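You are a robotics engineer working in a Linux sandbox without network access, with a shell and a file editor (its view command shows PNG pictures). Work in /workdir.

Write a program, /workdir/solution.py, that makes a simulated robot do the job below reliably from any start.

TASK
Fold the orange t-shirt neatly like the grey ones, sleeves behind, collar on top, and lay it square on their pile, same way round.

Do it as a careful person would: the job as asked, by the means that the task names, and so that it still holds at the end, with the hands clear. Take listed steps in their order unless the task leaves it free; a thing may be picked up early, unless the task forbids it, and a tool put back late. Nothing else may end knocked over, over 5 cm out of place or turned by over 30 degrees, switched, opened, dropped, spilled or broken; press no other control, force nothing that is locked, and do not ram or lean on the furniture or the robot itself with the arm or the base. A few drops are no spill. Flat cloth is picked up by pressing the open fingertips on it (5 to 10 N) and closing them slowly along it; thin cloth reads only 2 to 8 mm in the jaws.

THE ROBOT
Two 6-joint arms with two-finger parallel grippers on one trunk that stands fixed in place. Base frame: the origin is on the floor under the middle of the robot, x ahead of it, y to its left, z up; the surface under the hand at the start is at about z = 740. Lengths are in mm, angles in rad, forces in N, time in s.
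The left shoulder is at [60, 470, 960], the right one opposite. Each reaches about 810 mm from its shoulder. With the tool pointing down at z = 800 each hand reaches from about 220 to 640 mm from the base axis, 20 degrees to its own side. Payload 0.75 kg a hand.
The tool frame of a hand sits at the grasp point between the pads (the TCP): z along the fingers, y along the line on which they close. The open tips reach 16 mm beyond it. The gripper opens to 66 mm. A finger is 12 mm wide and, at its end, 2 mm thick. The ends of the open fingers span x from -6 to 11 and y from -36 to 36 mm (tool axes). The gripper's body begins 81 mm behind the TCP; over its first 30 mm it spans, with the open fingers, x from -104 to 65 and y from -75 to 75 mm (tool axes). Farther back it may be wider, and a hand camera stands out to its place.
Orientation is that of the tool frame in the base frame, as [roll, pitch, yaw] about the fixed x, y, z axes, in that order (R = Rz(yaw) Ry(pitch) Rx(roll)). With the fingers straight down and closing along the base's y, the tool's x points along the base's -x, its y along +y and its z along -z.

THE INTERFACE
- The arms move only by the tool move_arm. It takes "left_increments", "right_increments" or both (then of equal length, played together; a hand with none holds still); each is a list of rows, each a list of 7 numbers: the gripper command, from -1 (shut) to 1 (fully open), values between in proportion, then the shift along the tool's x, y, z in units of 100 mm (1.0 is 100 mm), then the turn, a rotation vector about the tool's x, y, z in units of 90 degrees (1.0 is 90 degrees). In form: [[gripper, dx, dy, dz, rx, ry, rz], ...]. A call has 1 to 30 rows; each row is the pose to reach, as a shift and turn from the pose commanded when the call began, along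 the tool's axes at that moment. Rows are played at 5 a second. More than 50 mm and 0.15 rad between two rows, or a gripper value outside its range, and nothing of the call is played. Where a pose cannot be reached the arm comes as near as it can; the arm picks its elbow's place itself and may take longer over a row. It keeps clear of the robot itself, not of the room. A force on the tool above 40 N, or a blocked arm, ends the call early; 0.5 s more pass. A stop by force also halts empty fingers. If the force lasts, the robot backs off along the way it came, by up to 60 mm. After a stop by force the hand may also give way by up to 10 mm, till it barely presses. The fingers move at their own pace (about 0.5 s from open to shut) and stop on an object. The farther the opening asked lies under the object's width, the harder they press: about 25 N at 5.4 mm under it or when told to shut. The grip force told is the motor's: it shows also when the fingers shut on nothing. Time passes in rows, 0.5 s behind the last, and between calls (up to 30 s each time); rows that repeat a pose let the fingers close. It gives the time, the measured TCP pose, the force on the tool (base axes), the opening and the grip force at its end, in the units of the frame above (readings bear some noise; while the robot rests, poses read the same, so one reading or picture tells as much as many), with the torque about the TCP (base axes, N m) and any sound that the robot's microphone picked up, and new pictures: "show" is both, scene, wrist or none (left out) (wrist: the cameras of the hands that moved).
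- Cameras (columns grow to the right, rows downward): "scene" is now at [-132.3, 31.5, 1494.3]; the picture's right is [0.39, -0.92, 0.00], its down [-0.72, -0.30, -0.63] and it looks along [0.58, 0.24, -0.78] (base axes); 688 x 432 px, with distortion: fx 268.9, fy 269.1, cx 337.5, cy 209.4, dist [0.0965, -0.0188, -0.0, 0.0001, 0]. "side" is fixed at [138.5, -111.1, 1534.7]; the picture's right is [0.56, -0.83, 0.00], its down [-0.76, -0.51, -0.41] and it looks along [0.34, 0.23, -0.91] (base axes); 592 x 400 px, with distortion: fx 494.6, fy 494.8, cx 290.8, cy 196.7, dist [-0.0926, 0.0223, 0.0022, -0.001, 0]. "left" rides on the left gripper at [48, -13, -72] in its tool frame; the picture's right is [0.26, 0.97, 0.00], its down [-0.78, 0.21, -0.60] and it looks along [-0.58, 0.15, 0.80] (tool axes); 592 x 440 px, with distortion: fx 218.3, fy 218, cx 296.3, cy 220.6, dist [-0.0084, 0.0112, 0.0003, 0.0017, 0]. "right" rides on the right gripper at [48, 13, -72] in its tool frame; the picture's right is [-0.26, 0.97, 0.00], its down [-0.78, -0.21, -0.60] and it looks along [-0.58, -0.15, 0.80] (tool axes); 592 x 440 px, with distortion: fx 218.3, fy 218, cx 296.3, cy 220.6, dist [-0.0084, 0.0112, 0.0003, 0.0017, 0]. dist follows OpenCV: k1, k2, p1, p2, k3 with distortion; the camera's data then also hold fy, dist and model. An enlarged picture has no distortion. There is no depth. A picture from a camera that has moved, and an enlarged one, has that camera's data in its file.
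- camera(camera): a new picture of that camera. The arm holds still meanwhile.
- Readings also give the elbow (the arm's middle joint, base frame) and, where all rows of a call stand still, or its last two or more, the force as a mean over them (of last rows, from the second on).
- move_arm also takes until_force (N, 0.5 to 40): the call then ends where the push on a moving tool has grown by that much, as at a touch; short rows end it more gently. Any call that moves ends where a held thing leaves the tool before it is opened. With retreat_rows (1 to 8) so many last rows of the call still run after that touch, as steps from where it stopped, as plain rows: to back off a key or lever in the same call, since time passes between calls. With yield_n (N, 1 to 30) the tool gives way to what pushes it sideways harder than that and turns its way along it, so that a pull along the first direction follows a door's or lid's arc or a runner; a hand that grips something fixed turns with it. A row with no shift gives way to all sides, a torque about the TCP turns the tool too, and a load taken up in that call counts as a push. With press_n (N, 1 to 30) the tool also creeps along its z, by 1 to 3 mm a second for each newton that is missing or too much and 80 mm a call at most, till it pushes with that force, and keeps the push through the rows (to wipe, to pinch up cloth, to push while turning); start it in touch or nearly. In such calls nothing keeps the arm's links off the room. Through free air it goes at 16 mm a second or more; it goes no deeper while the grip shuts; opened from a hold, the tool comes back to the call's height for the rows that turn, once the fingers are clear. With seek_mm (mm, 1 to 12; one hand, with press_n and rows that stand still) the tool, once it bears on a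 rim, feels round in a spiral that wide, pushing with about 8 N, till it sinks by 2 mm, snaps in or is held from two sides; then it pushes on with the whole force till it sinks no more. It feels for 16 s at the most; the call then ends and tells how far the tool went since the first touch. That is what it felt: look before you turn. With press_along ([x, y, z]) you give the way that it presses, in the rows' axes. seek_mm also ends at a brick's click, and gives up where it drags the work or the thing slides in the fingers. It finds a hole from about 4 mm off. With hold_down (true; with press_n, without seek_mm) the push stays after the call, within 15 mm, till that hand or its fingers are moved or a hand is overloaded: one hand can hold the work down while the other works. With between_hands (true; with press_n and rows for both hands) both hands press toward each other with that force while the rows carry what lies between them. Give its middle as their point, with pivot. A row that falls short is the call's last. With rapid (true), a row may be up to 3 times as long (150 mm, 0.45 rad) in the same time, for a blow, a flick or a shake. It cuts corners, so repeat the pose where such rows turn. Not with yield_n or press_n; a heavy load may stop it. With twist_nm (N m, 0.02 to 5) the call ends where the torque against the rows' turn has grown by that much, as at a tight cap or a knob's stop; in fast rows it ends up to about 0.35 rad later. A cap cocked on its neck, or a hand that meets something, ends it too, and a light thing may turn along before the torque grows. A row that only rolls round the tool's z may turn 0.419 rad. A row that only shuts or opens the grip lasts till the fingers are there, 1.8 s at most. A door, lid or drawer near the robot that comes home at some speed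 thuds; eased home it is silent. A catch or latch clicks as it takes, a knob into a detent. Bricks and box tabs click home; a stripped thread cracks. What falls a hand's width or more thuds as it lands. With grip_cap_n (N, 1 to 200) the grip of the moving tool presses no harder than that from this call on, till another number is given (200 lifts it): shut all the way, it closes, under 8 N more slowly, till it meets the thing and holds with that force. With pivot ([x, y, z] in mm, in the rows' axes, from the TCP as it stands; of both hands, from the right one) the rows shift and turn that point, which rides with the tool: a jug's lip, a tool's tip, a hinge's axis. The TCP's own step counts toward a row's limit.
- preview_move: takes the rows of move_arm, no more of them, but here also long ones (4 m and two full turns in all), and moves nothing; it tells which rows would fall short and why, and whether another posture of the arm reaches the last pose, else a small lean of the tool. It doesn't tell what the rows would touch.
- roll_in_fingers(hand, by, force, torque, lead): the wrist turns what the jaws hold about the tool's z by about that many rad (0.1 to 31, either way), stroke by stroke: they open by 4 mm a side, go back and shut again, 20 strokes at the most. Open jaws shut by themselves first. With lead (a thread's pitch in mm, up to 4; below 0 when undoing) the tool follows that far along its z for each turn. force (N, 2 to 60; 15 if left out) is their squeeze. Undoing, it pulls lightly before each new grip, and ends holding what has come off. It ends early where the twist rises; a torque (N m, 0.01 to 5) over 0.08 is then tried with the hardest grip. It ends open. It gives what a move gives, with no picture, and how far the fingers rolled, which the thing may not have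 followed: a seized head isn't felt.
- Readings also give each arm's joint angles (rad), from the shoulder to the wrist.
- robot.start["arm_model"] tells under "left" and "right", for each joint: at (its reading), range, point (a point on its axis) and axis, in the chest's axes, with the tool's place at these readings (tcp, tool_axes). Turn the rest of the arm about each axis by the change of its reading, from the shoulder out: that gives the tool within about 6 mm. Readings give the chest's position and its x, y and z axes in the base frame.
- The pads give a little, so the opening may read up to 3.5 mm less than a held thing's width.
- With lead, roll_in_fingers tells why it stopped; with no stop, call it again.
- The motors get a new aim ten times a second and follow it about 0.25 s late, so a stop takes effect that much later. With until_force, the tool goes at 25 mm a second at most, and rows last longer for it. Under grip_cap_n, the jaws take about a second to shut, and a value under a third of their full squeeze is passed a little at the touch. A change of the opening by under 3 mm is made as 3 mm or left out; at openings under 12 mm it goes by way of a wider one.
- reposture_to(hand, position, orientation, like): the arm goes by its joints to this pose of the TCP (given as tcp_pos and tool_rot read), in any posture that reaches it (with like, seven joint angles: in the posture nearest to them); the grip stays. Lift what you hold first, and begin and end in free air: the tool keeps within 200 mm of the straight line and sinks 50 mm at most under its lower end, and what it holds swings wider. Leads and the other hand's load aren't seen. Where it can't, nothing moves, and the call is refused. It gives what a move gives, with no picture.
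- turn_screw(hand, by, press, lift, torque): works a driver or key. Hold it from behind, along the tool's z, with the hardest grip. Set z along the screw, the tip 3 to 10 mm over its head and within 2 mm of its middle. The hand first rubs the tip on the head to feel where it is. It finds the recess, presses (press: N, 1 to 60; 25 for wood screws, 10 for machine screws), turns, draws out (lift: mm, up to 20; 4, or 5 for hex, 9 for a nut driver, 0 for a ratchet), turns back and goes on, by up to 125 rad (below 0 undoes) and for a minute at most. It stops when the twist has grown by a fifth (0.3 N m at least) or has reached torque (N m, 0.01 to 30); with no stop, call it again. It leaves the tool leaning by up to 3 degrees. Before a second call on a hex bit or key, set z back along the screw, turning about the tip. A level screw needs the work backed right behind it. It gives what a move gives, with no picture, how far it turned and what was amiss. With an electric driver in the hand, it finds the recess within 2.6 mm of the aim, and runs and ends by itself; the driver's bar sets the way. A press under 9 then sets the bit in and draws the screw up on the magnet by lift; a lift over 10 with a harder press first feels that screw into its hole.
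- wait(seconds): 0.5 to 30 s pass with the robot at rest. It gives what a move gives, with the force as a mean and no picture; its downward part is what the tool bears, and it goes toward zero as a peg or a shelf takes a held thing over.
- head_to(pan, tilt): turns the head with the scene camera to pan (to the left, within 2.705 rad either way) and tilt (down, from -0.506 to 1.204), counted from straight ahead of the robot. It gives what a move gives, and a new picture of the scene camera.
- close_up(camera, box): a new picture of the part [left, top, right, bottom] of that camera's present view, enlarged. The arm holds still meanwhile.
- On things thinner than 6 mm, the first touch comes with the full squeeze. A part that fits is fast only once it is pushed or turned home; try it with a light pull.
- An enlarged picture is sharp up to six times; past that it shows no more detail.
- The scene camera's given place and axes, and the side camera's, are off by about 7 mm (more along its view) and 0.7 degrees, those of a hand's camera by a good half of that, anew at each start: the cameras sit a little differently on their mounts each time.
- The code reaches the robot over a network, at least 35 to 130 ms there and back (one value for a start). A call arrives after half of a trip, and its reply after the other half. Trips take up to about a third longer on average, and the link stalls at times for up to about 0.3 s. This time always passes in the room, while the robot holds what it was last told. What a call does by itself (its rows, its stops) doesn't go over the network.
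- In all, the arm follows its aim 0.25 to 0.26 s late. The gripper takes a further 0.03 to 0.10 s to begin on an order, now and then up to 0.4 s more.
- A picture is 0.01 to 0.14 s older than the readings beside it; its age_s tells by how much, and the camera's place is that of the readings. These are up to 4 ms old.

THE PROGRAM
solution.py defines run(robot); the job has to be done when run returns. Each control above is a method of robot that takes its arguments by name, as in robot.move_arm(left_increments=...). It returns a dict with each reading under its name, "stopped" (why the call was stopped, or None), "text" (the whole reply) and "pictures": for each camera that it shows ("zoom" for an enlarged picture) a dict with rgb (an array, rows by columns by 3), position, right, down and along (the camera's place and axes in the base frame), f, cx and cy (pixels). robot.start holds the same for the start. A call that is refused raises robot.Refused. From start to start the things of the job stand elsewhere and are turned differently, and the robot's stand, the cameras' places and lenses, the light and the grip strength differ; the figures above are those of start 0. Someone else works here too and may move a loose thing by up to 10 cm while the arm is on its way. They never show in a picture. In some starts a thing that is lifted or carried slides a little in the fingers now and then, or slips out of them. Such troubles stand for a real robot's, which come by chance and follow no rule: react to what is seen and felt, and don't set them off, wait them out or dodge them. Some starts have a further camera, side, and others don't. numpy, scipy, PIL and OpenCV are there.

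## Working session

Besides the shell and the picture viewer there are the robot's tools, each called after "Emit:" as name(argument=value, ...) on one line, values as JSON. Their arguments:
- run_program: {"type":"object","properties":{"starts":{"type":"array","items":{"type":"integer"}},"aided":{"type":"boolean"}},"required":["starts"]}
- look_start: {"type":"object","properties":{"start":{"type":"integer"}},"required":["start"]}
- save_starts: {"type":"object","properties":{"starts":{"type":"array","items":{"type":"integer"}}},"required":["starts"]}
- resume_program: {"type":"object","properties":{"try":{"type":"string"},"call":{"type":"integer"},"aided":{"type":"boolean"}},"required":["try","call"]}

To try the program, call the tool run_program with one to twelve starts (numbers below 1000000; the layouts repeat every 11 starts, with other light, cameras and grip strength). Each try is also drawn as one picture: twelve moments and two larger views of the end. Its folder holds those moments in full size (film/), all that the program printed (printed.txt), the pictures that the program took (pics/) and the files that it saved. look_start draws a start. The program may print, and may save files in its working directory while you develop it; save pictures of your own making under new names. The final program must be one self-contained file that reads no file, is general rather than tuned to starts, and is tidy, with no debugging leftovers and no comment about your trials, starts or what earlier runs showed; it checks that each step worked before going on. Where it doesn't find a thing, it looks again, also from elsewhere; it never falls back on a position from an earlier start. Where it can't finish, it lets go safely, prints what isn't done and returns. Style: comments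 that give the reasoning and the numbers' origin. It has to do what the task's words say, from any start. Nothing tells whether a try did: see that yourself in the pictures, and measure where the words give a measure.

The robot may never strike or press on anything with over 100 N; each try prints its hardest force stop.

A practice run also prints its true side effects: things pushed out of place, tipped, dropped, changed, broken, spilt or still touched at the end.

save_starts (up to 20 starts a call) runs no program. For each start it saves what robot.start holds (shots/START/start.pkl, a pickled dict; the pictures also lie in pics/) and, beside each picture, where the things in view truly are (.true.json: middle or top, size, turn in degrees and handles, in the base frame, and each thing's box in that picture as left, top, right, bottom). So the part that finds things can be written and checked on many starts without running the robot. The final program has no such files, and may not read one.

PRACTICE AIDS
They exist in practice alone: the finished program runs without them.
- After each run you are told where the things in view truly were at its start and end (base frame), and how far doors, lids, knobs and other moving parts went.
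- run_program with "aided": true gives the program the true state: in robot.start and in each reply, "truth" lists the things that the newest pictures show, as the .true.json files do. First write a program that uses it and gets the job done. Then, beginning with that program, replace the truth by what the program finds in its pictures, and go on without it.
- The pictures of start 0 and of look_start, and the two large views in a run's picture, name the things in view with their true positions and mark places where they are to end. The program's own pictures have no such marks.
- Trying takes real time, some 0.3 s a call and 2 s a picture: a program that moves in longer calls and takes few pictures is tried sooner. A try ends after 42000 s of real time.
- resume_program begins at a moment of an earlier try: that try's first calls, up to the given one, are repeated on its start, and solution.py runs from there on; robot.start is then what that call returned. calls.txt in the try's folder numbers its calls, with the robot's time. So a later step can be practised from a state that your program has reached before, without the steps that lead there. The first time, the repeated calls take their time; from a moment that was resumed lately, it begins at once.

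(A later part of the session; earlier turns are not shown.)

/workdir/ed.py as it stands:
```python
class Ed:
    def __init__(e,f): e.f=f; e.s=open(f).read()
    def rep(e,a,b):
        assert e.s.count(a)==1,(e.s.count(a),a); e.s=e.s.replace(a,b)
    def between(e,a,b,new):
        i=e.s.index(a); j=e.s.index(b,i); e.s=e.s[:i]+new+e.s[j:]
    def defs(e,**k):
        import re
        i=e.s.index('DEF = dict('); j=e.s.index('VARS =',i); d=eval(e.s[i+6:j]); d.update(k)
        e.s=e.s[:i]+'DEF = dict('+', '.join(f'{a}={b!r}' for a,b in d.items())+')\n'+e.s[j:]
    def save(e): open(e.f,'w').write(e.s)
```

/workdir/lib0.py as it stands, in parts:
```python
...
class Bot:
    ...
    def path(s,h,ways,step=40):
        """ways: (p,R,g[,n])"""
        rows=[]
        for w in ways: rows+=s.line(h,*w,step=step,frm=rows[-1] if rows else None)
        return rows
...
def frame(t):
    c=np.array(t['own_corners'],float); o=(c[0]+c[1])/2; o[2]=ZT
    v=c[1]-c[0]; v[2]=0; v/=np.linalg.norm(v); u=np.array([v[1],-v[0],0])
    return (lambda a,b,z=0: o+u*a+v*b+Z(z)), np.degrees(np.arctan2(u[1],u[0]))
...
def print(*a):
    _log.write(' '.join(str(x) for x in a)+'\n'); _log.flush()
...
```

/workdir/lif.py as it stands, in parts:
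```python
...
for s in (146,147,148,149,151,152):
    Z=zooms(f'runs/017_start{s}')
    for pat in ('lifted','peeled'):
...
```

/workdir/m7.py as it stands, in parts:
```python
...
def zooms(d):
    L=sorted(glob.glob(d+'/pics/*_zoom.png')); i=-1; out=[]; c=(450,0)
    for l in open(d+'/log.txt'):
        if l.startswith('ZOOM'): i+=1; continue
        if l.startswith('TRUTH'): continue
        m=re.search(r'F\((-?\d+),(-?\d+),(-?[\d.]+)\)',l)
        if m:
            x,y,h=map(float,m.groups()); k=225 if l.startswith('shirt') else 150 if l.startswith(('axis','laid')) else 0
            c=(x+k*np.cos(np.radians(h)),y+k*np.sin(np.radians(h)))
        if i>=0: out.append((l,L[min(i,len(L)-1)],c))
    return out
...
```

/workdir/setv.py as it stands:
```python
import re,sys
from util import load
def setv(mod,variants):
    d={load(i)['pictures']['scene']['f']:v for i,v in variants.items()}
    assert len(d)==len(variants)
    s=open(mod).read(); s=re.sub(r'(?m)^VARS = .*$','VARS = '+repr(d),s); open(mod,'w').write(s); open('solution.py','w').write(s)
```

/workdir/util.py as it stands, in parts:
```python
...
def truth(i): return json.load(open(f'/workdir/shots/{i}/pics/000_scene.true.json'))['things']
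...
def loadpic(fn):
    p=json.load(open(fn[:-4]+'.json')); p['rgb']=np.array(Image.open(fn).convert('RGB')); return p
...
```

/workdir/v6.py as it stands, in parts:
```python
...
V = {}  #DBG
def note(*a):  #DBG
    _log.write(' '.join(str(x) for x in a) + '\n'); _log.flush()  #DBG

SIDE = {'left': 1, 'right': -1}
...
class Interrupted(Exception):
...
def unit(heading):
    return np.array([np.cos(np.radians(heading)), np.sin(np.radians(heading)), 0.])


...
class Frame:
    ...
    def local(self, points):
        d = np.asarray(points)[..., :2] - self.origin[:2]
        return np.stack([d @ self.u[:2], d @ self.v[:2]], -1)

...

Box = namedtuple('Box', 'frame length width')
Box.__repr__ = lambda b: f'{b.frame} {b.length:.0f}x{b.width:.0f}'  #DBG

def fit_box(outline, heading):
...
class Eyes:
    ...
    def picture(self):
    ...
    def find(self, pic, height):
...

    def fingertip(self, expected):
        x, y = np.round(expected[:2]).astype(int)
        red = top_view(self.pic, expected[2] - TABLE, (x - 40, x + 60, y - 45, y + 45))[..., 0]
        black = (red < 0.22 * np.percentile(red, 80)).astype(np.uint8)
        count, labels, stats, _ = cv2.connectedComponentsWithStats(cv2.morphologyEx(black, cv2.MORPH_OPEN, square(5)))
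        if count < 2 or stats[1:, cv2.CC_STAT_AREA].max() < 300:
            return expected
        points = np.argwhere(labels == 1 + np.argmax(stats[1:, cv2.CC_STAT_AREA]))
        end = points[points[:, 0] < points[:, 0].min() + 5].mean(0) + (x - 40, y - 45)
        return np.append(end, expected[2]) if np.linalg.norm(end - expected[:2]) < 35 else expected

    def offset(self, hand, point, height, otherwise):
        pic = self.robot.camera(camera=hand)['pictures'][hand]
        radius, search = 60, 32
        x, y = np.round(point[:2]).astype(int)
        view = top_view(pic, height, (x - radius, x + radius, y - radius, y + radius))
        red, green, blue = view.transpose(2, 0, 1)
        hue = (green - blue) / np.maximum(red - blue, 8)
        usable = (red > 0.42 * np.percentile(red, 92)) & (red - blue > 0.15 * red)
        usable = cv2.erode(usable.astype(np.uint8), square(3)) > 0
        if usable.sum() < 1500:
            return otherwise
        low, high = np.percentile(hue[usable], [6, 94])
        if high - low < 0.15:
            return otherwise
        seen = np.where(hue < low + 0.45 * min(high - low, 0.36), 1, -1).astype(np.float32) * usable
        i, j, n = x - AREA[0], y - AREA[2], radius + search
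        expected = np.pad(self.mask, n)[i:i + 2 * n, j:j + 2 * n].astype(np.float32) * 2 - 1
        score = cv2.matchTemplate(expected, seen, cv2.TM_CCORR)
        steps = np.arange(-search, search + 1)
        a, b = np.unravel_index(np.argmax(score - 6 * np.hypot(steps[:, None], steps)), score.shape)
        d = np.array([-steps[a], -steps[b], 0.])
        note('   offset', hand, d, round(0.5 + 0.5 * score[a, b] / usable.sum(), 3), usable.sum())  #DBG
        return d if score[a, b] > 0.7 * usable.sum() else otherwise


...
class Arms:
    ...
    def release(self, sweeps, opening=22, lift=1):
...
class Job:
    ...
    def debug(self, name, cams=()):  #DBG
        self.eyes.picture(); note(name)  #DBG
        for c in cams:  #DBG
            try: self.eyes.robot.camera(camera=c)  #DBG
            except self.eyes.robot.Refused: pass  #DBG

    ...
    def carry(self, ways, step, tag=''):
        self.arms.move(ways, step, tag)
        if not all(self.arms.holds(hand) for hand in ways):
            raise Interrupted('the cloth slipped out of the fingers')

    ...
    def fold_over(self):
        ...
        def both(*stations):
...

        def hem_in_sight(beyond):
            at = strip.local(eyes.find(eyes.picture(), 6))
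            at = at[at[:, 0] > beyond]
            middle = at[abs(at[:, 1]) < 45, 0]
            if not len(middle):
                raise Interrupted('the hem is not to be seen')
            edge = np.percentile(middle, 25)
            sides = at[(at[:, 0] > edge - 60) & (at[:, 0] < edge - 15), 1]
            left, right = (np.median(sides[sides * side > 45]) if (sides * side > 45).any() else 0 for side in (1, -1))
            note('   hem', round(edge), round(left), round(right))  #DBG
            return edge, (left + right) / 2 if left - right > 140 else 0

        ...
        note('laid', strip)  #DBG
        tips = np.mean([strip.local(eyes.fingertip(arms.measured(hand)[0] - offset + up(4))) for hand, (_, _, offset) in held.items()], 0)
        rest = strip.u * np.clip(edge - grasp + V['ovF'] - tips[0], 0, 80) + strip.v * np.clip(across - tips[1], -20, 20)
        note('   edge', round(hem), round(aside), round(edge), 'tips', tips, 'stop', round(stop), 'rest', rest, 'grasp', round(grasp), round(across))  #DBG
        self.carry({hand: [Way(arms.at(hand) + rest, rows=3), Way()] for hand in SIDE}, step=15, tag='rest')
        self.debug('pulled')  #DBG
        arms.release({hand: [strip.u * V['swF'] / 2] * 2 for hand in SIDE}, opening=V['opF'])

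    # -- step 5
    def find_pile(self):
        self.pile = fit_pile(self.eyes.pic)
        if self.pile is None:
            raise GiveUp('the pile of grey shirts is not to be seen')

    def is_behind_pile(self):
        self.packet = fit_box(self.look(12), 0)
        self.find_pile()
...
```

View /workdir/tmp/a.png

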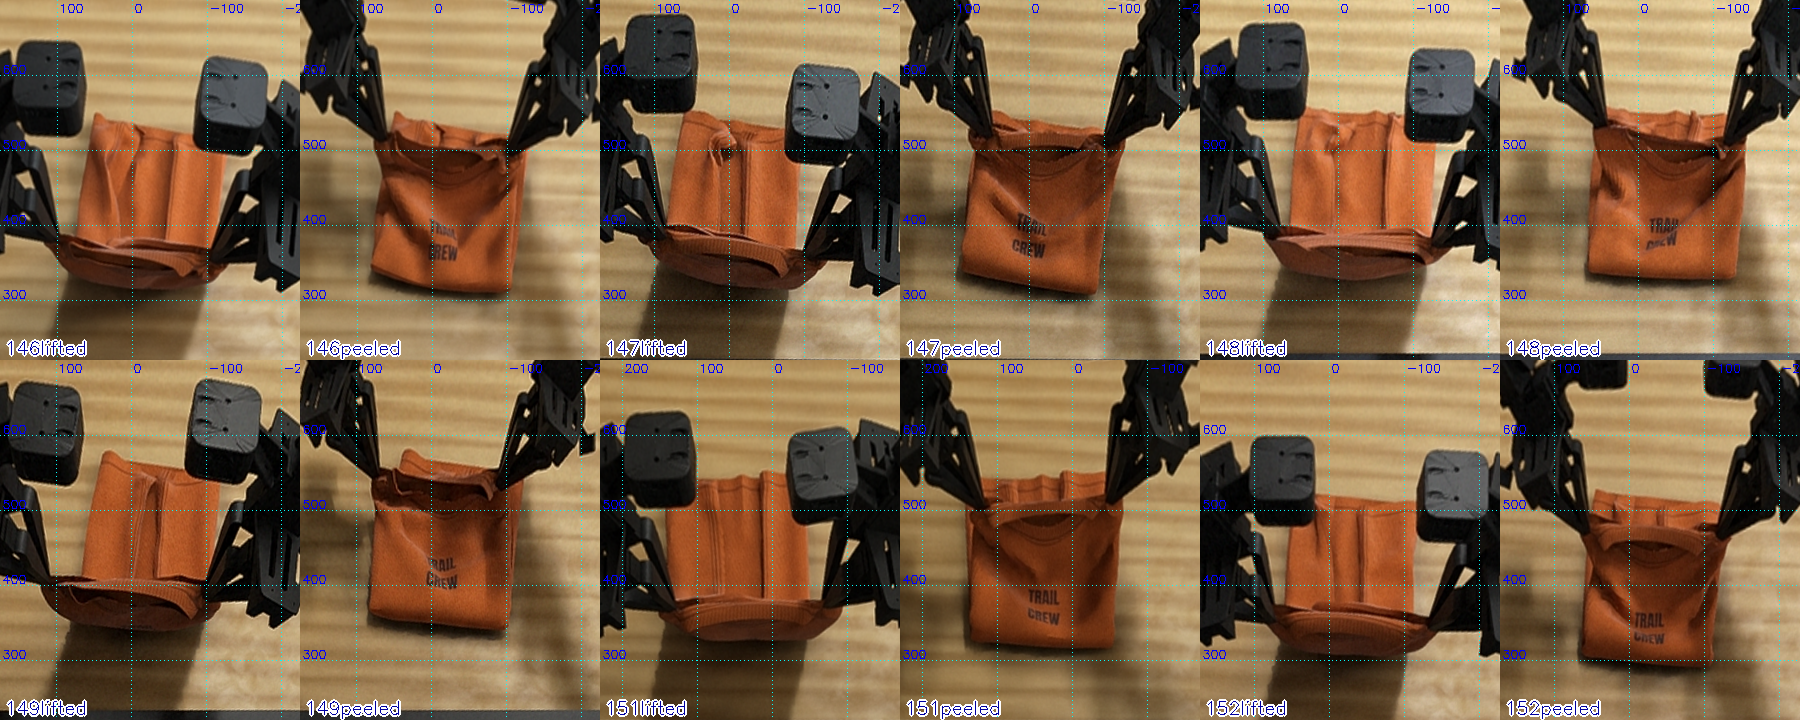

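```bash
cd /workdir; cat > fin.py <<'E'
"""true end measures of the orange shirt in the top grey's frame"""
import sys,re,glob,numpy as np
for d in sorted(glob.glob(f'runs/{sys.argv[1]}_start*'),key=lambda d:int(d.split('start')[1])):
    L=open(d+'/log.txt').read().split('ZOOM')
    T=[[eval(l[l.index('{'):]) for l in b.split('\n') if l.startswith('TRUTH')] for b in L]
    G=[t for b in T for t in b if 'own_corners' not in t]
    g=max(G[-2:],key=lambda t:t['centre'][2]); o=[t for b in T for t in b if 'own_corners' in t][-1]
    a=np.radians(g['yaw']+90); R=np.array([[np.cos(a),np.sin(a)],[-np.sin(a),np.cos(a)]])
    loc=lambda p:((np.array(p)[...,:2]-g['centre'][:2])@R.T).round().astype(int)
    c=loc(o['corners']); c=c[np.lexsort((c[:,1]>0,c[:,0]>0))]
    print(d.split('start')[1],c.tolist(),'neck',loc(o['neck']).tolist(),'top',round(o['top_z']-782),L[0].split('\n')[0][:70])
E
python3 fin.py 019; grep TRUTH runs/019_start163/log.txt | tail -3
```

```text
158 [[-112, -86], [-105, 90], [99, -102], [107, 77]] neck [75, 2] top 45 {}
159 [[-117, -92], [-110, 95], [111, -105], [114, 102]] neck [53, -23] top 38 {'dY': 34}
160 [[-115, -87], [-122, 92], [122, -80], [117, 94]] neck [47, -5] top 34 {}
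161 [[-109, -79], [-111, 95], [114, -99], [133, 81]] neck [52, 31] top 40 {'vH': 50, 'aT': 172, 'xT': 497, 'yT': 48, 'aH': 110}
162 [[-125, -84], [-118, 90], [114, -85], [114, 90]] neck [42, -15] top 36 {'vH': 50, 'aT': 172, 'xT': 497, 'yT': 48, 'aH': 110, 'dY': 34}
163 [[-108, -84], [-111, 92], [107, -82], [109, 82]] neck [78, 0] top 36 {'vH': 50, 'aT': 172, 'xT': 497, 'yT': 48, 'aH': 110}
164 [[-116, -83], [-122, 80], [104, -101], [116, 79]] neck [42, 1] top 44 {'vH': 50, 'aT': 172, 'xT': 497, 'yT': 48, 'aH': 110, 'dY': 34}
165 [[-110, -98], [-124, 78], [118, -79], [110, 94]] neck [50, 8] top 41 {'vH': 50, 'aT': 172, 'xT': 497, 'yT': 48, 'aH': 110}
166 [[-126, -87], [-114, 102], [120, -91], [126, 90]] neck [18, -27] top 37 {'vH': 50, 'aT': 160, 'xT': 492, 'yT': 45, 'aH': 125}
167 [[-105, -91], [-112, 81], [118, -88], [112, 93]] neck [77, 15] top 41 {'vH': 50, 'aT': 160, 'xT': 492, 'yT': 45, 'aH': 125, 'dY': 34}
168 [[-89, -101], [-112, 76], [128, -83], [119, 87]] neck [63, 11] top 41 {'vH': 50, 'aT': 160, 'xT': 492, 'yT': 45, 'aH': 125}
169 [[-119, -90], [-106, 88], [113, -92], [116, 64]] neck [53, -25] top 43 {'vH': 50, 'aT': 160, 'xT': 492, 'yT': 45, 'aH': 125, 'dY': 34}
TRUTH orange t-sh {'centre': [346.0, 462.0, 794.0], 'corners': [[244.0, 544.0, 791.0], [259.0, 369.0, 799.0], [473.0, 386.0, 783.0], [464.0, 549.0, 783.0]], 'top_z': 818.0, 'own_corners': [[453.0, 488.0, 791.0], [459.0, 453.0, 792.0], [337.0, 484.0, 788.0], [346.0, 433.0, 795.0]], 'neck': [439.0, 465.0, 794.0]}
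TRUTH folded grey {'centre': [361.0, 460.0, 771.0], 'yaw': -86.0}
TRUTH folded grey {'centre': [374.0, 466.0, 750.0], 'yaw': -89.0}
```

```bash
cd /workdir; cp v6.py v6_019.py; python3 - <<'E'
from ed import Ed
e=Ed('v6.py')
e.between("        def hem_in_sight(beyond):","    # -- step 5",'''        self.carry(both((grasp - 12, 55, -V['tS'], 1), ((grasp + back) / 2 - 10, (55 + V['hF']) / 2, 0, 1), (back, V['hF'], 0, 1)),
                   step=22, tag='lift')
        at = strip.local(eyes.find(eyes.picture(), 6))
        ends = spans(at, 0, range(-40, 41, 10))
        if not len(ends):
            raise Interrupted('the hem is not to be seen')
        hem = np.median(ends[:, 1])
        sides = spans(at, 1, hem - np.arange(40, 110, 8))
        sides = sides[np.ptp(sides, axis=1) > 150]
        aside = np.median(sides.mean(1)) if len(sides) else 0
        note('lifted', strip); note('   hem', round(hem), round(aside), len(sides), 'grasp', round(grasp), round(across))  #DBG
        pivot, heading = strip(back, 0), strip.heading + np.degrees(np.arctan2(aside, hem - 75 - back))
        strip = Frame(pivot - back * unit(heading), heading)
        stop = hem - grasp + V['ovF']
        self.carry(both((back + 5, V['hD'], 0, 0), (back + 15 + 1.2 * (V['hD'] - V['hP']), V['hP'], 0, 0),
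                        (stop - V['slope'] * (V['hP'] - V['zF']), V['hP'], V['tF'] / 2, -1),
                        (stop, V['zF'], V['tF'], -1), (stop + V['pull'], V['zF'], V['tF'], -1)), step=24, tag='peel')
        self.debug('pulled')  #DBG
        arms.release({hand: [strip.u * V['swF'] / 2] * 2 for hand in SIDE}, opening=V['opF'])

''')
e.rep("Box = namedtuple('Box', 'frame length width')\n",'''def spans(points, axis, stations):
    cuts = [points[abs(points[:, 1 - axis] - station) < 3, axis] for station in stations]
    return np.array([(cut.min(), cut.max()) for cut in cuts if len(cut)]).reshape(-1, 2)


Box = namedtuple('Box', 'frame length width')
''')
e.between("    def fingertip(self, expected):","    def offset(self, hand","")
e.defs(vH=50,aT=175,xT=497,yT=44,aH=110,ovF=17,pull=10)
e.save()
E
cat > t1.py <<'E'
import sys,os,re
os.chdir('/workdir/tmp'); sys.path.insert(0,'/workdir')
import v6 as M
os.chdir('/workdir')
from util import *
from m7 import zooms
for s in range(146,158):
    Z=zooms(f'runs/017_start{s}')
    ax=[l for l,f,c in Z if l.startswith('axis')]
    if not ax: continue
    x,y,h=map(float,re.search(r'F\((-?\d+),(-?\d+),(-?[\d.]+)\)',ax[0]).groups()); strip=M.Frame((x,y),h)
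    f=[f for l,f,c in Z if l.startswith('lifted')][0]
    e=M.Eyes.__new__(M.Eyes); e.along=np.zeros(3); e.aside=np.zeros(3); e.orange=.36
    f0=[f for l,f,c in Z if l.startswith('axis')][0]; b=M.fit_box(e.find(loadpic(f0),6),0); off=strip.local(b.frame.origin)[1]
    at=strip.local(e.find(loadpic(f),6)); hem=np.median(M.spans(at,0,range(-40,41,10))[:,1]); sides=M.spans(at,1,hem-np.arange(40,110,8)); sides=sides[np.ptp(sides,axis=1)>150]
    print(s,round(h),round(hem),len(sides),np.median(sides.mean(1)).round()-round(off),np.median(np.ptp(sides,axis=1)).round(), [l.strip()[:22] for l,f,c in Z if l.startswith('   edge')])
E
python3 t1.py
```

```text
146 -5 255 9 -5.0 184.0 ['edge 260.2684918968879']
147 -6 240 9 12.0 167.0 ['edge 241.0921710044527']
148 -5 265 9 1.0 185.0 ['edge 260.2707178604947']
149 -5 281 9 -17.0 169.0 ['edge 265.3628453670225']
150 2 265 8 0.0 184.0 ['edge 291.7846649604753']
151 2 272 9 15.0 186.0 ['edge 273.7455076344650']
152 -3 242 9 5.0 168.0 ['edge 262.8110976717503']
153 -1 243 9 -5.0 165.0 ['edge 245.5875216346538']
154 -9 254 6 11.0 189.0 ['edge 256.2394839353737']
156 2 254 9 -1.0 170.0 ['edge 272.8459144822288']
157 -5 220 9 -10.0 176.0 ['edge 238.3317595974464']
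```

```bash
cd /workdir; cat > tops.py <<'E'
import sys,re,glob
for d in sorted(glob.glob(f'runs/{sys.argv[1]}_start*'),key=lambda d:int(d.split('start')[1])):
    o=[]; z=None
    for l in open(d+'/log.txt'):
        if l.startswith('TRUTH orange'): z=eval(l[l.index('{'):])['top_z']
        if l.startswith(('shirt','strip','packet','shifted','placed')): o.append(f"{l[:3]}{z-(782 if l[1]=='l' else 740):.0f}")
    print(d[-3:],' '.join(o))
E
python3 tops.py 019; python3 -c "
from util import *
print(json.dumps(truth(170))[:1800])"
```

```text
158 shi8 shi8 shi8 shi8 shi34 shi34 str33 str40 pac40 pac40 shi40 shi40 pla45
159 shi8 shi8 shi10 shi10 shi35 shi35 str34 str34 pac34 pac44 shi44 shi41 pla38
160 shi8 shi8 shi8 shi8 shi33 shi33 str32 str34 pac34 pac41 shi41 shi36 pla34
161 shi8 shi8 shi10 shi10 shi30 shi30 str36 str31 pac31 pac41 shi41 shi40 pla40
162 shi8 shi8 shi9 shi9 shi27 shi27 str44 str38 pac38 pac36 shi36 shi35 pla36
163 shi8 shi8 shi9 shi9 shi34 shi34 str30 str27 pac27 pac38 shi38 shi35 pla36
164 shi8 shi8 shi8 shi8 shi34 shi34 str35 str34 pac34 pac46 shi46 shi46 pla44
165 shi8 shi8 shi7 shi7 shi33 shi33 str34 str32 pac32 pac38 shi38 shi36 pla41
166 shi8 shi8 shi7 shi7 shi34 shi34 str33 str33 pac33 pac45 shi45 shi42 pla37
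167 shi8 shi8 shi7 shi7 shi35 shi35 str33 str33 pac33 pac42 shi42 shi43 shi42 pla41
168 shi8 shi8 shi7 shi7 shi26 shi26 str30 str29 pac29 pac45 shi45 shi41 pla41
169 shi8 shi8 shi9 shi9 shi33 shi33 str33 str29 pac29 pac45 shi45 shi45 pla43
[{"name": "orange t-shirt", "centre": [428.0, 31.0, 742.0], "corners": [[187.0, -121.0, 742.0], [527.0, -228.0, 743.0], [558.0, 275.0, 743.0], [208.0, 211.0, 742.0]], "top_z": 748.0, "own_corners": [[187.0, -121.0, 742.0], [208.0, 211.0, 742.0], [558.0, 275.0, 743.0], [527.0, -228.0, 743.0]], "lies_open": 1.0, "neck": [631.0, 18.0, 742.0], "box": [309, 133, 463, 249]}, {"name": "folded grey t-shirt", "centre": [336.0, 409.0, 771.0], "size": [189.0, 229.0, 21.0], "yaw": -91.0, "tilt": 0, "foot_top_z": [761.0, 782.0], "box": [224, 144, 299, 205]}, {"name": "folded grey t-shirt", "centre": [346.0, 410.0, 750.0], "size": [189.0, 229.0, 21.0], "yaw": -94.0, "tilt": 0, "foot_top_z": [738.0, 762.0], "box": [228, 162, 300, 206]}]
```

```bash
cd /workdir; python3 - <<'E'
from setv import setv
setv('v6.py',{170:{},171:dict(ovF=27),172:dict(pull=0),173:dict(ovF=27,pull=0,hP=90),174:dict(ovF=22,tF=18),175:dict(ovF=22,swF=20),176:dict(ovF=22,dS=36),177:dict(ovF=22,hY=48,pY=0.7),178:dict(ovF=22,swB=34,zB=20),179:dict(ovF=22,tC=0),180:dict(ovF=22,tC=30),181:dict(ovF=22,dY=50)})
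E
python3 fake6.py v6 170,171 2>&1 | cut -c1-200 | tail -3
```

```text
170 161 ['   hem 448 0 9 grasp 56 0', 'STEEP left 61 [683.2  24.8 771. ]', 'STEEP right 61 [ 680.7 -119.2  771. ]', 'STEEP left 61 [693.2  24.6 771. ]', 'STEEP right 61 [ 690.7 -119.4  771. ]', 'STEEP
171 162 ['   hem 448 0 9 grasp 56 0', 'STEEP left 51 [648.2  25.4 821. ]', 'STEEP left 61 [693.2  24.6 771. ]', 'STEEP right 61 [ 690.7 -119.4  771. ]', 'STEEP left 61 [703.2  24.4 771. ]', 'STEEP rig
```

Emit:
run_program(starts=[170,171,172,173,174,175,176,177,178,179,180,181], aided=true)

```text
start 170: the program ran to its end; ended at 171 s after 110 calls; force stops 0; side effects: none; picture: runs/020_start170/film.png
truly, at the start (base frame, mm): orange t-shirt middle [428.0, 31.0, 742.0], its own corners (two of the hem, then the upper outer ends) [[187.0, -121.0, 742.0], [208.0, 211.0, 742.0], [558.0, 275.0, 743.0], [527.0, -228.0, 743.0]], the middle of its top edge [631.0, 18.0, 742.0], 100% lying open; folded grey t-shirt middle [336.0, 409.0, 771.0], turned -91.0 degrees; folded grey t-shirt middle [346.0, 410.0, 750.0], turned -94.0 degrees
truly, at the end (base frame, mm): orange t-shirt middle [320.0, 406.0, 795.0], its own corners (two of the hem, then the upper outer ends) [[386.0, 453.0, 790.0], [430.0, 370.0, 797.0], [309.0, 440.0, 787.0], [331.0, 364.0, 794.0]], the middle of its top edge [422.0, 397.0, 788.0], 27% lying open; folded grey t-shirt middle [336.0, 409.0, 771.0], turned -91.0 degrees; folded grey t-shirt middle [346.0, 410.0, 750.0], turned -94.0 degrees

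start 171: the program ran to its end; ended at 185 s after 109 calls; force stops 0; side effects: none; picture: runs/020_start171/film.png
truly, at the start (base frame, mm): orange t-shirt middle [444.0, 75.0, 742.0], its own corners (two of the hem, then the upper outer ends) [[204.0, -80.0, 742.0], [221.0, 253.0, 742.0], [572.0, 321.0, 743.0], [546.0, -183.0, 743.0]], the middle of its top edge [647.0, 64.0, 742.0], 100% lying open; folded grey t-shirt middle [385.0, 475.0, 771.0], turned -89.0 degrees; folded grey t-shirt middle [395.0, 479.0, 750.0], turned -91.0 degrees
truly, at the end (base frame, mm): orange t-shirt middle [373.0, 470.0, 792.0], its own corners (two of the hem, then the upper outer ends) [[463.0, 492.0, 788.0], [456.0, 445.0, 789.0], [421.0, 501.0, 790.0], [344.0, 460.0, 787.0]], the middle of its top edge [480.0, 503.0, 784.0], 30% lying open; folded grey t-shirt middle [348.0, 474.0, 771.0], turned -90.0 degrees; folded grey t-shirt middle [372.0, 477.0, 750.0], turned -92.0 degrees

start 172: the program ran to its end; ended at 187 s after 122 calls; force stops 0; side effects: none; picture: runs/020_start172/film.png
truly, at the start (base frame, mm): orange t-shirt middle [418.0, -24.0, 742.0], its own corners (two of the hem, then the upper outer ends) [[184.0, -187.0, 742.0], [189.0, 146.0, 742.0], [537.0, 226.0, 743.0], [529.0, -278.0, 743.0]], the middle of its top edge [621.0, -27.0, 742.0], 100% lying open; folded grey t-shirt middle [342.0, 379.0, 771.0], turned -87.0 degrees; folded grey t-shirt middle [353.0, 384.0, 750.0], turned -90.0 degrees
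truly, at the end (base frame, mm): orange t-shirt middle [326.0, 389.0, 793.0], its own corners (two of the hem, then the upper outer ends) [[443.0, 427.0, 791.0], [428.0, 360.0, 790.0], [331.0, 402.0, 802.0], [320.0, 358.0, 786.0]], the middle of its top edge [423.0, 389.0, 787.0], 28% lying open; folded grey t-shirt middle [342.0, 379.0, 771.0], turned -87.0 degrees; folded grey t-shirt middle [353.0, 384.0, 750.0], turned -90.0 degrees

start 173: the program ran to its end; ended at 189 s after 115 calls; force stops 0; side effects: none; picture: runs/020_start173/film.png
truly, at the start (base frame, mm): orange t-shirt middle [455.0, -37.0, 742.0], its own corners (two of the hem, then the upper outer ends) [[222.0, -202.0, 742.0], [225.0, 131.0, 742.0], [572.0, 214.0, 743.0], [568.0, -290.0, 743.0]], the middle of its top edge [658.0, -38.0, 742.0], 100% lying open; folded grey t-shirt middle [345.0, 372.0, 771.0], turned -86.0 degrees; folded grey t-shirt middle [357.0, 378.0, 750.0], turned -89.0 degrees
truly, at the end (base frame, mm): orange t-shirt middle [331.0, 372.0, 794.0], its own corners (two of the hem, then the upper outer ends) [[422.0, 423.0, 794.0], [435.0, 342.0, 791.0], [343.0, 391.0, 792.0], [338.0, 355.0, 786.0]], the middle of its top edge [436.0, 382.0, 790.0], 28% lying open; folded grey t-shirt middle [345.0, 372.0, 771.0], turned -86.0 degrees; folded grey t-shirt middle [357.0, 378.0, 750.0], turned -89.0 degrees

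start 174: the program ran to its end; ended at 192 s after 113 calls; force stops 0; side effects: none; picture: runs/020_start174/film.png
truly, at the start (base frame, mm): orange t-shirt middle [486.0, 80.0, 742.0], its own corners (two of the hem, then the upper outer ends) [[262.0, -96.0, 742.0], [248.0, 236.0, 742.0], [590.0, 337.0, 743.0], [612.0, -167.0, 743.0]], the middle of its top edge [689.0, 89.0, 742.0], 100% lying open; folded grey t-shirt middle [361.0, 460.0, 771.0], turned -86.0 degrees; folded grey t-shirt middle [374.0, 466.0, 750.0], turned -89.0 degrees
truly, at the end (base frame, mm): orange t-shirt middle [348.0, 467.0, 794.0], its own corners (two of the hem, then the upper outer ends) [[443.0, 498.0, 790.0], [447.0, 445.0, 791.0], [356.0, 498.0, 795.0], [363.0, 436.0, 794.0]], the middle of its top edge [447.0, 463.0, 789.0], 26% lying open; folded grey t-shirt middle [361.0, 460.0, 771.0], turned -86.0 degrees; folded grey t-shirt middle [374.0, 466.0, 750.0], turned -89.0 degrees
While trying to fold a side in: something was moved while the hands were on their way.

start 175: the program ran to its end; ended at 187 s after 112 calls; force stops 0; side effects: none; picture: runs/020_start175/film.png
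truly, at the start (base frame, mm): orange t-shirt middle [440.0, -12.0, 742.0], its own corners (two of the hem, then the upper outer ends) [[205.0, -174.0, 742.0], [212.0, 159.0, 742.0], [560.0, 238.0, 743.0], [550.0, -267.0, 743.0]], the middle of its top edge [643.0, -16.0, 742.0], 100% lying open; folded grey t-shirt middle [335.0, 375.0, 771.0], turned -89.0 degrees; folded grey t-shirt middle [345.0, 379.0, 750.0], turned -91.0 degrees
truly, at the end (base frame, mm): orange t-shirt middle [332.0, 368.0, 795.0], its own corners (two of the hem, then the upper outer ends) [[435.0, 382.0, 796.0], [420.0, 291.0, 802.0], [350.0, 383.0, 792.0], [346.0, 363.0, 790.0]], the middle of its top edge [426.0, 352.0, 790.0], 27% lying open; folded grey t-shirt middle [335.0, 375.0, 771.0], turned -89.0 degrees; folded grey t-shirt middle [345.0, 379.0, 750.0], turned -91.0 degrees

start 176: the program ran to its end; ended at 174 s after 108 calls; force stops 0; side effects: none; picture: runs/020_start176/film.png
truly, at the start (base frame, mm): orange t-shirt middle [443.0, 36.0, 742.0], its own corners (two of the hem, then the upper outer ends) [[205.0, -121.0, 742.0], [218.0, 211.0, 742.0], [568.0, 283.0, 743.0], [548.0, -221.0, 743.0]], the middle of its top edge [646.0, 28.0, 742.0], 100% lying open; folded grey t-shirt middle [369.0, 414.0, 771.0], turned -87.0 degrees; folded grey t-shirt middle [380.0, 419.0, 750.0], turned -90.0 degrees
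truly, at the end (base frame, mm): orange t-shirt middle [359.0, 412.0, 793.0], its own corners (two of the hem, then the upper outer ends) [[452.0, 456.0, 791.0], [448.0, 384.0, 791.0], [387.0, 361.0, 791.0], [379.0, 383.0, 799.0]], the middle of its top edge [463.0, 434.0, 796.0], 28% lying open; folded grey t-shirt middle [369.0, 414.0, 771.0], turned -87.0 degrees; folded grey t-shirt middle [380.0, 419.0, 750.0], turned -90.0 degrees

start 177: the program ran to its end; ended at 173 s after 106 calls; force stops 0; side effects: none; picture: runs/020_start177/film.png
truly, at the start (base frame, mm): orange t-shirt middle [436.0, 63.0, 742.0], its own corners (two of the hem, then the upper outer ends) [[223.0, -126.0, 742.0], [189.0, 205.0, 742.0], [525.0, 325.0, 743.0], [576.0, -177.0, 743.0]], the middle of its top edge [638.0, 83.0, 742.0], 100% lying open; folded grey t-shirt middle [364.0, 461.0, 771.0], turned -87.0 degrees; folded grey t-shirt middle [375.0, 467.0, 750.0], turned -90.0 degrees
truly, at the end (base frame, mm): orange t-shirt middle [352.0, 455.0, 794.0], its own corners (two of the hem, then the upper outer ends) [[456.0, 498.0, 791.0], [464.0, 431.0, 794.0], [359.0, 489.0, 787.0], [360.0, 413.0, 795.0]], the middle of its top edge [448.0, 456.0, 787.0], 27% lying open; folded grey t-shirt middle [363.0, 461.0, 771.0], turned -87.0 degrees; folded grey t-shirt middle [375.0, 467.0, 750.0], turned -90.0 degrees

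start 178: the program ran to its end; ended at 179 s after 108 calls; force stops 0; side effects: none; picture: runs/020_start178/film.png
truly, at the start (base frame, mm): orange t-shirt middle [445.0, -40.0, 742.0], its own corners (two of the hem, then the upper outer ends) [[223.0, -219.0, 742.0], [205.0, 114.0, 742.0], [546.0, 219.0, 743.0], [574.0, -285.0, 743.0]], the middle of its top edge [648.0, -28.0, 742.0], 100% lying open; folded grey t-shirt middle [362.0, 358.0, 771.0], turned -88.0 degrees; folded grey t-shirt middle [373.0, 363.0, 750.0], turned -90.0 degrees
truly, at the end (base frame, mm): orange t-shirt middle [346.0, 360.0, 795.0], its own corners (two of the hem, then the upper outer ends) [[427.0, 404.0, 790.0], [434.0, 366.0, 796.0], [355.0, 390.0, 791.0], [305.0, 435.0, 794.0]], the middle of its top edge [448.0, 382.0, 789.0], 26% lying open; folded grey t-shirt middle [362.0, 358.0, 771.0], turned -88.0 degrees; folded grey t-shirt middle [373.0, 363.0, 750.0], turned -90.0 degrees

start 179: the program ran to its end; ended at 179 s after 110 calls; force stops 0; side effects: none; picture: runs/020_start179/film.png
truly, at the start (base frame, mm): orange t-shirt middle [428.0, 32.0, 742.0], its own corners (two of the hem, then the upper outer ends) [[190.0, -124.0, 742.0], [204.0, 208.0, 742.0], [554.0, 279.0, 743.0], [532.0, -225.0, 743.0]], the middle of its top edge [631.0, 23.0, 742.0], 100% lying open; folded grey t-shirt middle [332.0, 424.0, 771.0], turned -89.0 degrees; folded grey t-shirt middle [342.0, 427.0, 750.0], turned -92.0 degrees
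truly, at the end (base frame, mm): orange t-shirt middle [320.0, 425.0, 794.0], its own corners (two of the hem, then the upper outer ends) [[408.0, 444.0, 791.0], [404.0, 415.0, 795.0], [356.0, 472.0, 791.0], [353.0, 383.0, 796.0]], the middle of its top edge [425.0, 434.0, 788.0], 26% lying open; folded grey t-shirt middle [331.0, 424.0, 771.0], turned -89.0 degrees; folded grey t-shirt middle [342.0, 427.0, 750.0], turned -92.0 degrees

start 180: the program ran to its end; ended at 183 s after 115 calls; force stops 0; side effects: none; picture: runs/020_start180/film.png
truly, at the start (base frame, mm): orange t-shirt middle [418.0, 38.0, 742.0], its own corners (two of the hem, then the upper outer ends) [[190.0, -133.0, 742.0], [183.0, 200.0, 742.0], [528.0, 293.0, 743.0], [538.0, -212.0, 743.0]], the middle of its top edge [621.0, 42.0, 742.0], 100% lying open; folded grey t-shirt middle [373.0, 429.0, 771.0], turned -87.0 degrees; folded grey t-shirt middle [384.0, 435.0, 750.0], turned -90.0 degrees
truly, at the end (base frame, mm): orange t-shirt middle [357.0, 421.0, 795.0], its own corners (two of the hem, then the upper outer ends) [[455.0, 433.0, 790.0], [447.0, 404.0, 797.0], [374.0, 379.0, 793.0], [367.0, 375.0, 799.0]], the middle of its top edge [457.0, 431.0, 798.0], 26% lying open; folded grey t-shirt middle [373.0, 430.0, 771.0], turned -87.0 degrees; folded grey t-shirt middle [384.0, 435.0, 750.0], turned -90.0 degrees

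start 181: the program ran to its end; ended at 185 s after 112 calls; force stops 0; side effects: none; picture: runs/020_start181/film.png
truly, at the start (base frame, mm): orange t-shirt middle [428.0, 31.0, 742.0], its own corners (two of the hem, then the upper outer ends) [[187.0, -121.0, 742.0], [208.0, 211.0, 742.0], [558.0, 275.0, 743.0], [527.0, -228.0, 743.0]], the middle of its top edge [631.0, 18.0, 742.0], 100% lying open; folded grey t-shirt middle [336.0, 409.0, 771.0], turned -91.0 degrees; folded grey t-shirt middle [346.0, 410.0, 750.0], turned -94.0 degrees
truly, at the end (base frame, mm): orange t-shirt middle [330.0, 410.0, 795.0], its own corners (two of the hem, then the upper outer ends) [[409.0, 478.0, 791.0], [439.0, 387.0, 792.0], [310.0, 419.0, 786.0], [336.0, 395.0, 798.0]], the middle of its top edge [432.0, 432.0, 790.0], 28% lying open; folded grey t-shirt middle [336.0, 409.0, 771.0], turned -91.0 degrees; folded grey t-shirt middle [346.0, 410.0, 750.0], turned -94.0 degrees
```

```bash
cd /workdir; python3 m7.py 020 all 'packet:-1:760,placed:-1:800' 145,135 6 tmp/a.png; python3 fin.py 020; for s in $(seq 170 181); do echo "== $s" $(grep -hE '^(   hem|MISSED|CUT|INTERR|GIVEUP|packet|shifted)' runs/020_start$s/log.txt | cut -c1-110); done
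```

```text
170 [[-99, -93], [-103, 88], [98, -86], [89, 93]] neck [86, -10] top 45 {}
171 [[-52, -110], [-84, 74], [129, -93], [101, 106]] neck [132, 29] top 32 {'ovF': 27}
172 [[-117, -75], [-104, 97], [94, -90], [110, 96]] neck [81, 6] top 36 {'pull': 0}
173 [[-109, -95], [-114, 86], [96, -94], [87, 101]] neck [91, 4] top 36 {'ovF': 27, 'pull': 0, 'hP': 90}
174 [[-107, -74], [-105, 98], [91, -85], [104, 91]] neck [86, -3] top 38 {'ovF': 22, 'tF': 18}
175 [[-111, -82], [-80, 98], [92, -98], [122, 66]] neck [91, -25] top 45 {'ovF': 22, 'swF': 20}
176 [[-103, -93], [-112, 87], [89, -99], [97, 81]] neck [95, 15] top 32 {'ovF': 22, 'dS': 36}
177 [[-101, -94], [-107, 85], [103, -100], [105, 87]] neck [85, -9] top 39 {'ovF': 22, 'hY': 48, 'pY': 0.7}
178 [[-83, -104], [-128, 68], [102, -67], [69, 105]] neck [87, 21] top 37 {'ovF': 22, 'swB': 34, 'zB': 20}
179 [[-97, -82], [-114, 86], [93, -85], [76, 105]] neck [94, 8] top 37 {'ovF': 22, 'tC': 0}
180 [[-123, -76], [-94, 90], [83, -93], [105, 64]] neck [84, -3] top 42 {'ovF': 22, 'tC': 30}
181 [[-81, -108], [-119, 72], [117, -72], [77, 118]] neck [96, 25] top 36 {'ovF': 22, 'dY': 50}
== 170 packet F(495,-40,-8.9) 444x178 hem 244 5 9 grasp 55 3 packet F(446,-29,-5.5) 219x193 shifted F(446,-29,-5.5) 219x193 pile F(337,411,-1.9) 123 -436 shifted F(634,401,-2.4) 232x199 pile F(337,411,-1.9) 297 -1
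== 171 packet F(499,-47,-9.4) 448x196 hem 250 -10 9 grasp 54 -1 CUT None ['left hand out of reach, approached as far as the arm can: row 6 (row 6: joint 2 at its end (1 is at packet F(455,-54,-16.2) 240x213 shifted F(455,-54,-16.2) 240x213 pile F(380,475,1.2) 64 -530 shifted F(664,472,-7.5) 259x209 pile F(380,475,1.2) 284 -9
== 172 packet F(497,41,4.5) 447x176 hem 256 -2 9 grasp 55 1 packet F(445,37,2.4) 225x189 shifted F(445,37,2.4) 225x189 pile F(344,376,1.8) 91 -341 shifted F(633,374,0.5) 230x196 pile F(344,376,1.8) 289 -11
== 173 packet F(502,43,5.5) 447x187 hem 242 4 9 grasp 55 0 packet F(444,48,14.3) 234x198 shifted F(444,49,16.0) 238x197 pile F(347,368,2.8) 81 -324 shifted F(637,380,-4.9) 236x203 pile F(347,368,2.8) 290 -2
== 174 INTERRUPTED fold a side in something was moved while the hands were on their way packet F(498,-44,-2.2) 446x184 hem 246 0 9 grasp 53 3 packet F(447,-45,-1.5) 223x191 shifted F(447,-45,-1.5) 223x191 pile F(366,458,2.8) 57 -506 shifted F(660,475,3.3) 227x200 pile F(365,458,2.7) 295 4
== 175 packet F(501,34,3.7) 446x191 hem 242 -7 9 grasp 56 -1 packet F(447,22,3.4) 221x201 shifted F(447,22,3.4) 221x201 pile F(340,366,0.6) 104 -345 shifted F(632,372,2.9) 227x203 pile F(340,366,0.6) 292 3
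== 176 packet F(491,-49,-12.9) 447x192 hem 243 17 9 grasp 51 2 packet F(443,-19,-9.5) 235x203 shifted F(443,-19,-9.4) 235x203 pile F(351,411,3.8) 63 -436 shifted F(629,424,4.1) 240x208 pile F(351,411,3.9) 277 -6
== 177 packet F(499,-50,-8.0) 447x183 hem 244 16 9 grasp 56 3 packet F(441,-26,-3.9) 219x188 shifted F(441,-26,-3.9) 219x188 pile F(356,456,2.8) 61 -486 shifted F(643,468,0.7) 227x191 pile F(356,456,2.7) 287 -1
== 178 packet F(497,43,6.7) 448x179 hem 240 2 9 grasp 54 2 packet F(438,35,0.7) 250x177 shifted F(438,35,0.8) 249x177 pile F(359,356,2.0) 68 -323 shifted F(657,373,3.7) 255x181 pile F(359,356,2.0) 299 7
== 179 packet F(503,-38,-6.7) 455x178 hem 238 -5 9 grasp 55 1 packet F(437,-29,-10.3) 226x179 shifted F(437,-29,-10.3) 226x179 pile F(326,427,0.6) 106 -457 shifted F(626,441,-0.1) 233x190 pile F(326,427,0.6) 299 11 CUT None ["left hand out of reach, approached as far as the arm can: row 4 (row 4: the arm would meet the robo CUT None ["left hand out of reach, approached as far as the arm can: row 1 (row 1: the arm would meet the robo
== 180 packet F(502,-37,-6.7) 442x181 hem 234 4 9 grasp 53 0 packet F(442,-25,-6.6) 227x179 shifted F(442,-25,-6.6) 227x179 pile F(366,424,2.8) 54 -452 shifted F(653,428,9.5) 250x180 pile F(365,424,2.8) 288 -9
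== 181 packet F(500,-40,-7.4) 448x192 hem 236 8 9 grasp 55 5 packet F(437,-23,-6.0) 231x201 shifted F(437,-23,-5.9) 231x201 pile F(329,410,-0.8) 113 -431 shifted F(617,401,-10.4) 253x197 pile F(329,410,-0.8) 289 -5 CUT None ["left hand out of reach, approached as far as the arm can: row 4 (row 4: the arm would meet the robo CUT None ["left hand out of reach, approached as far as the arm can: row 1 (row 1: the arm would meet the robo
```

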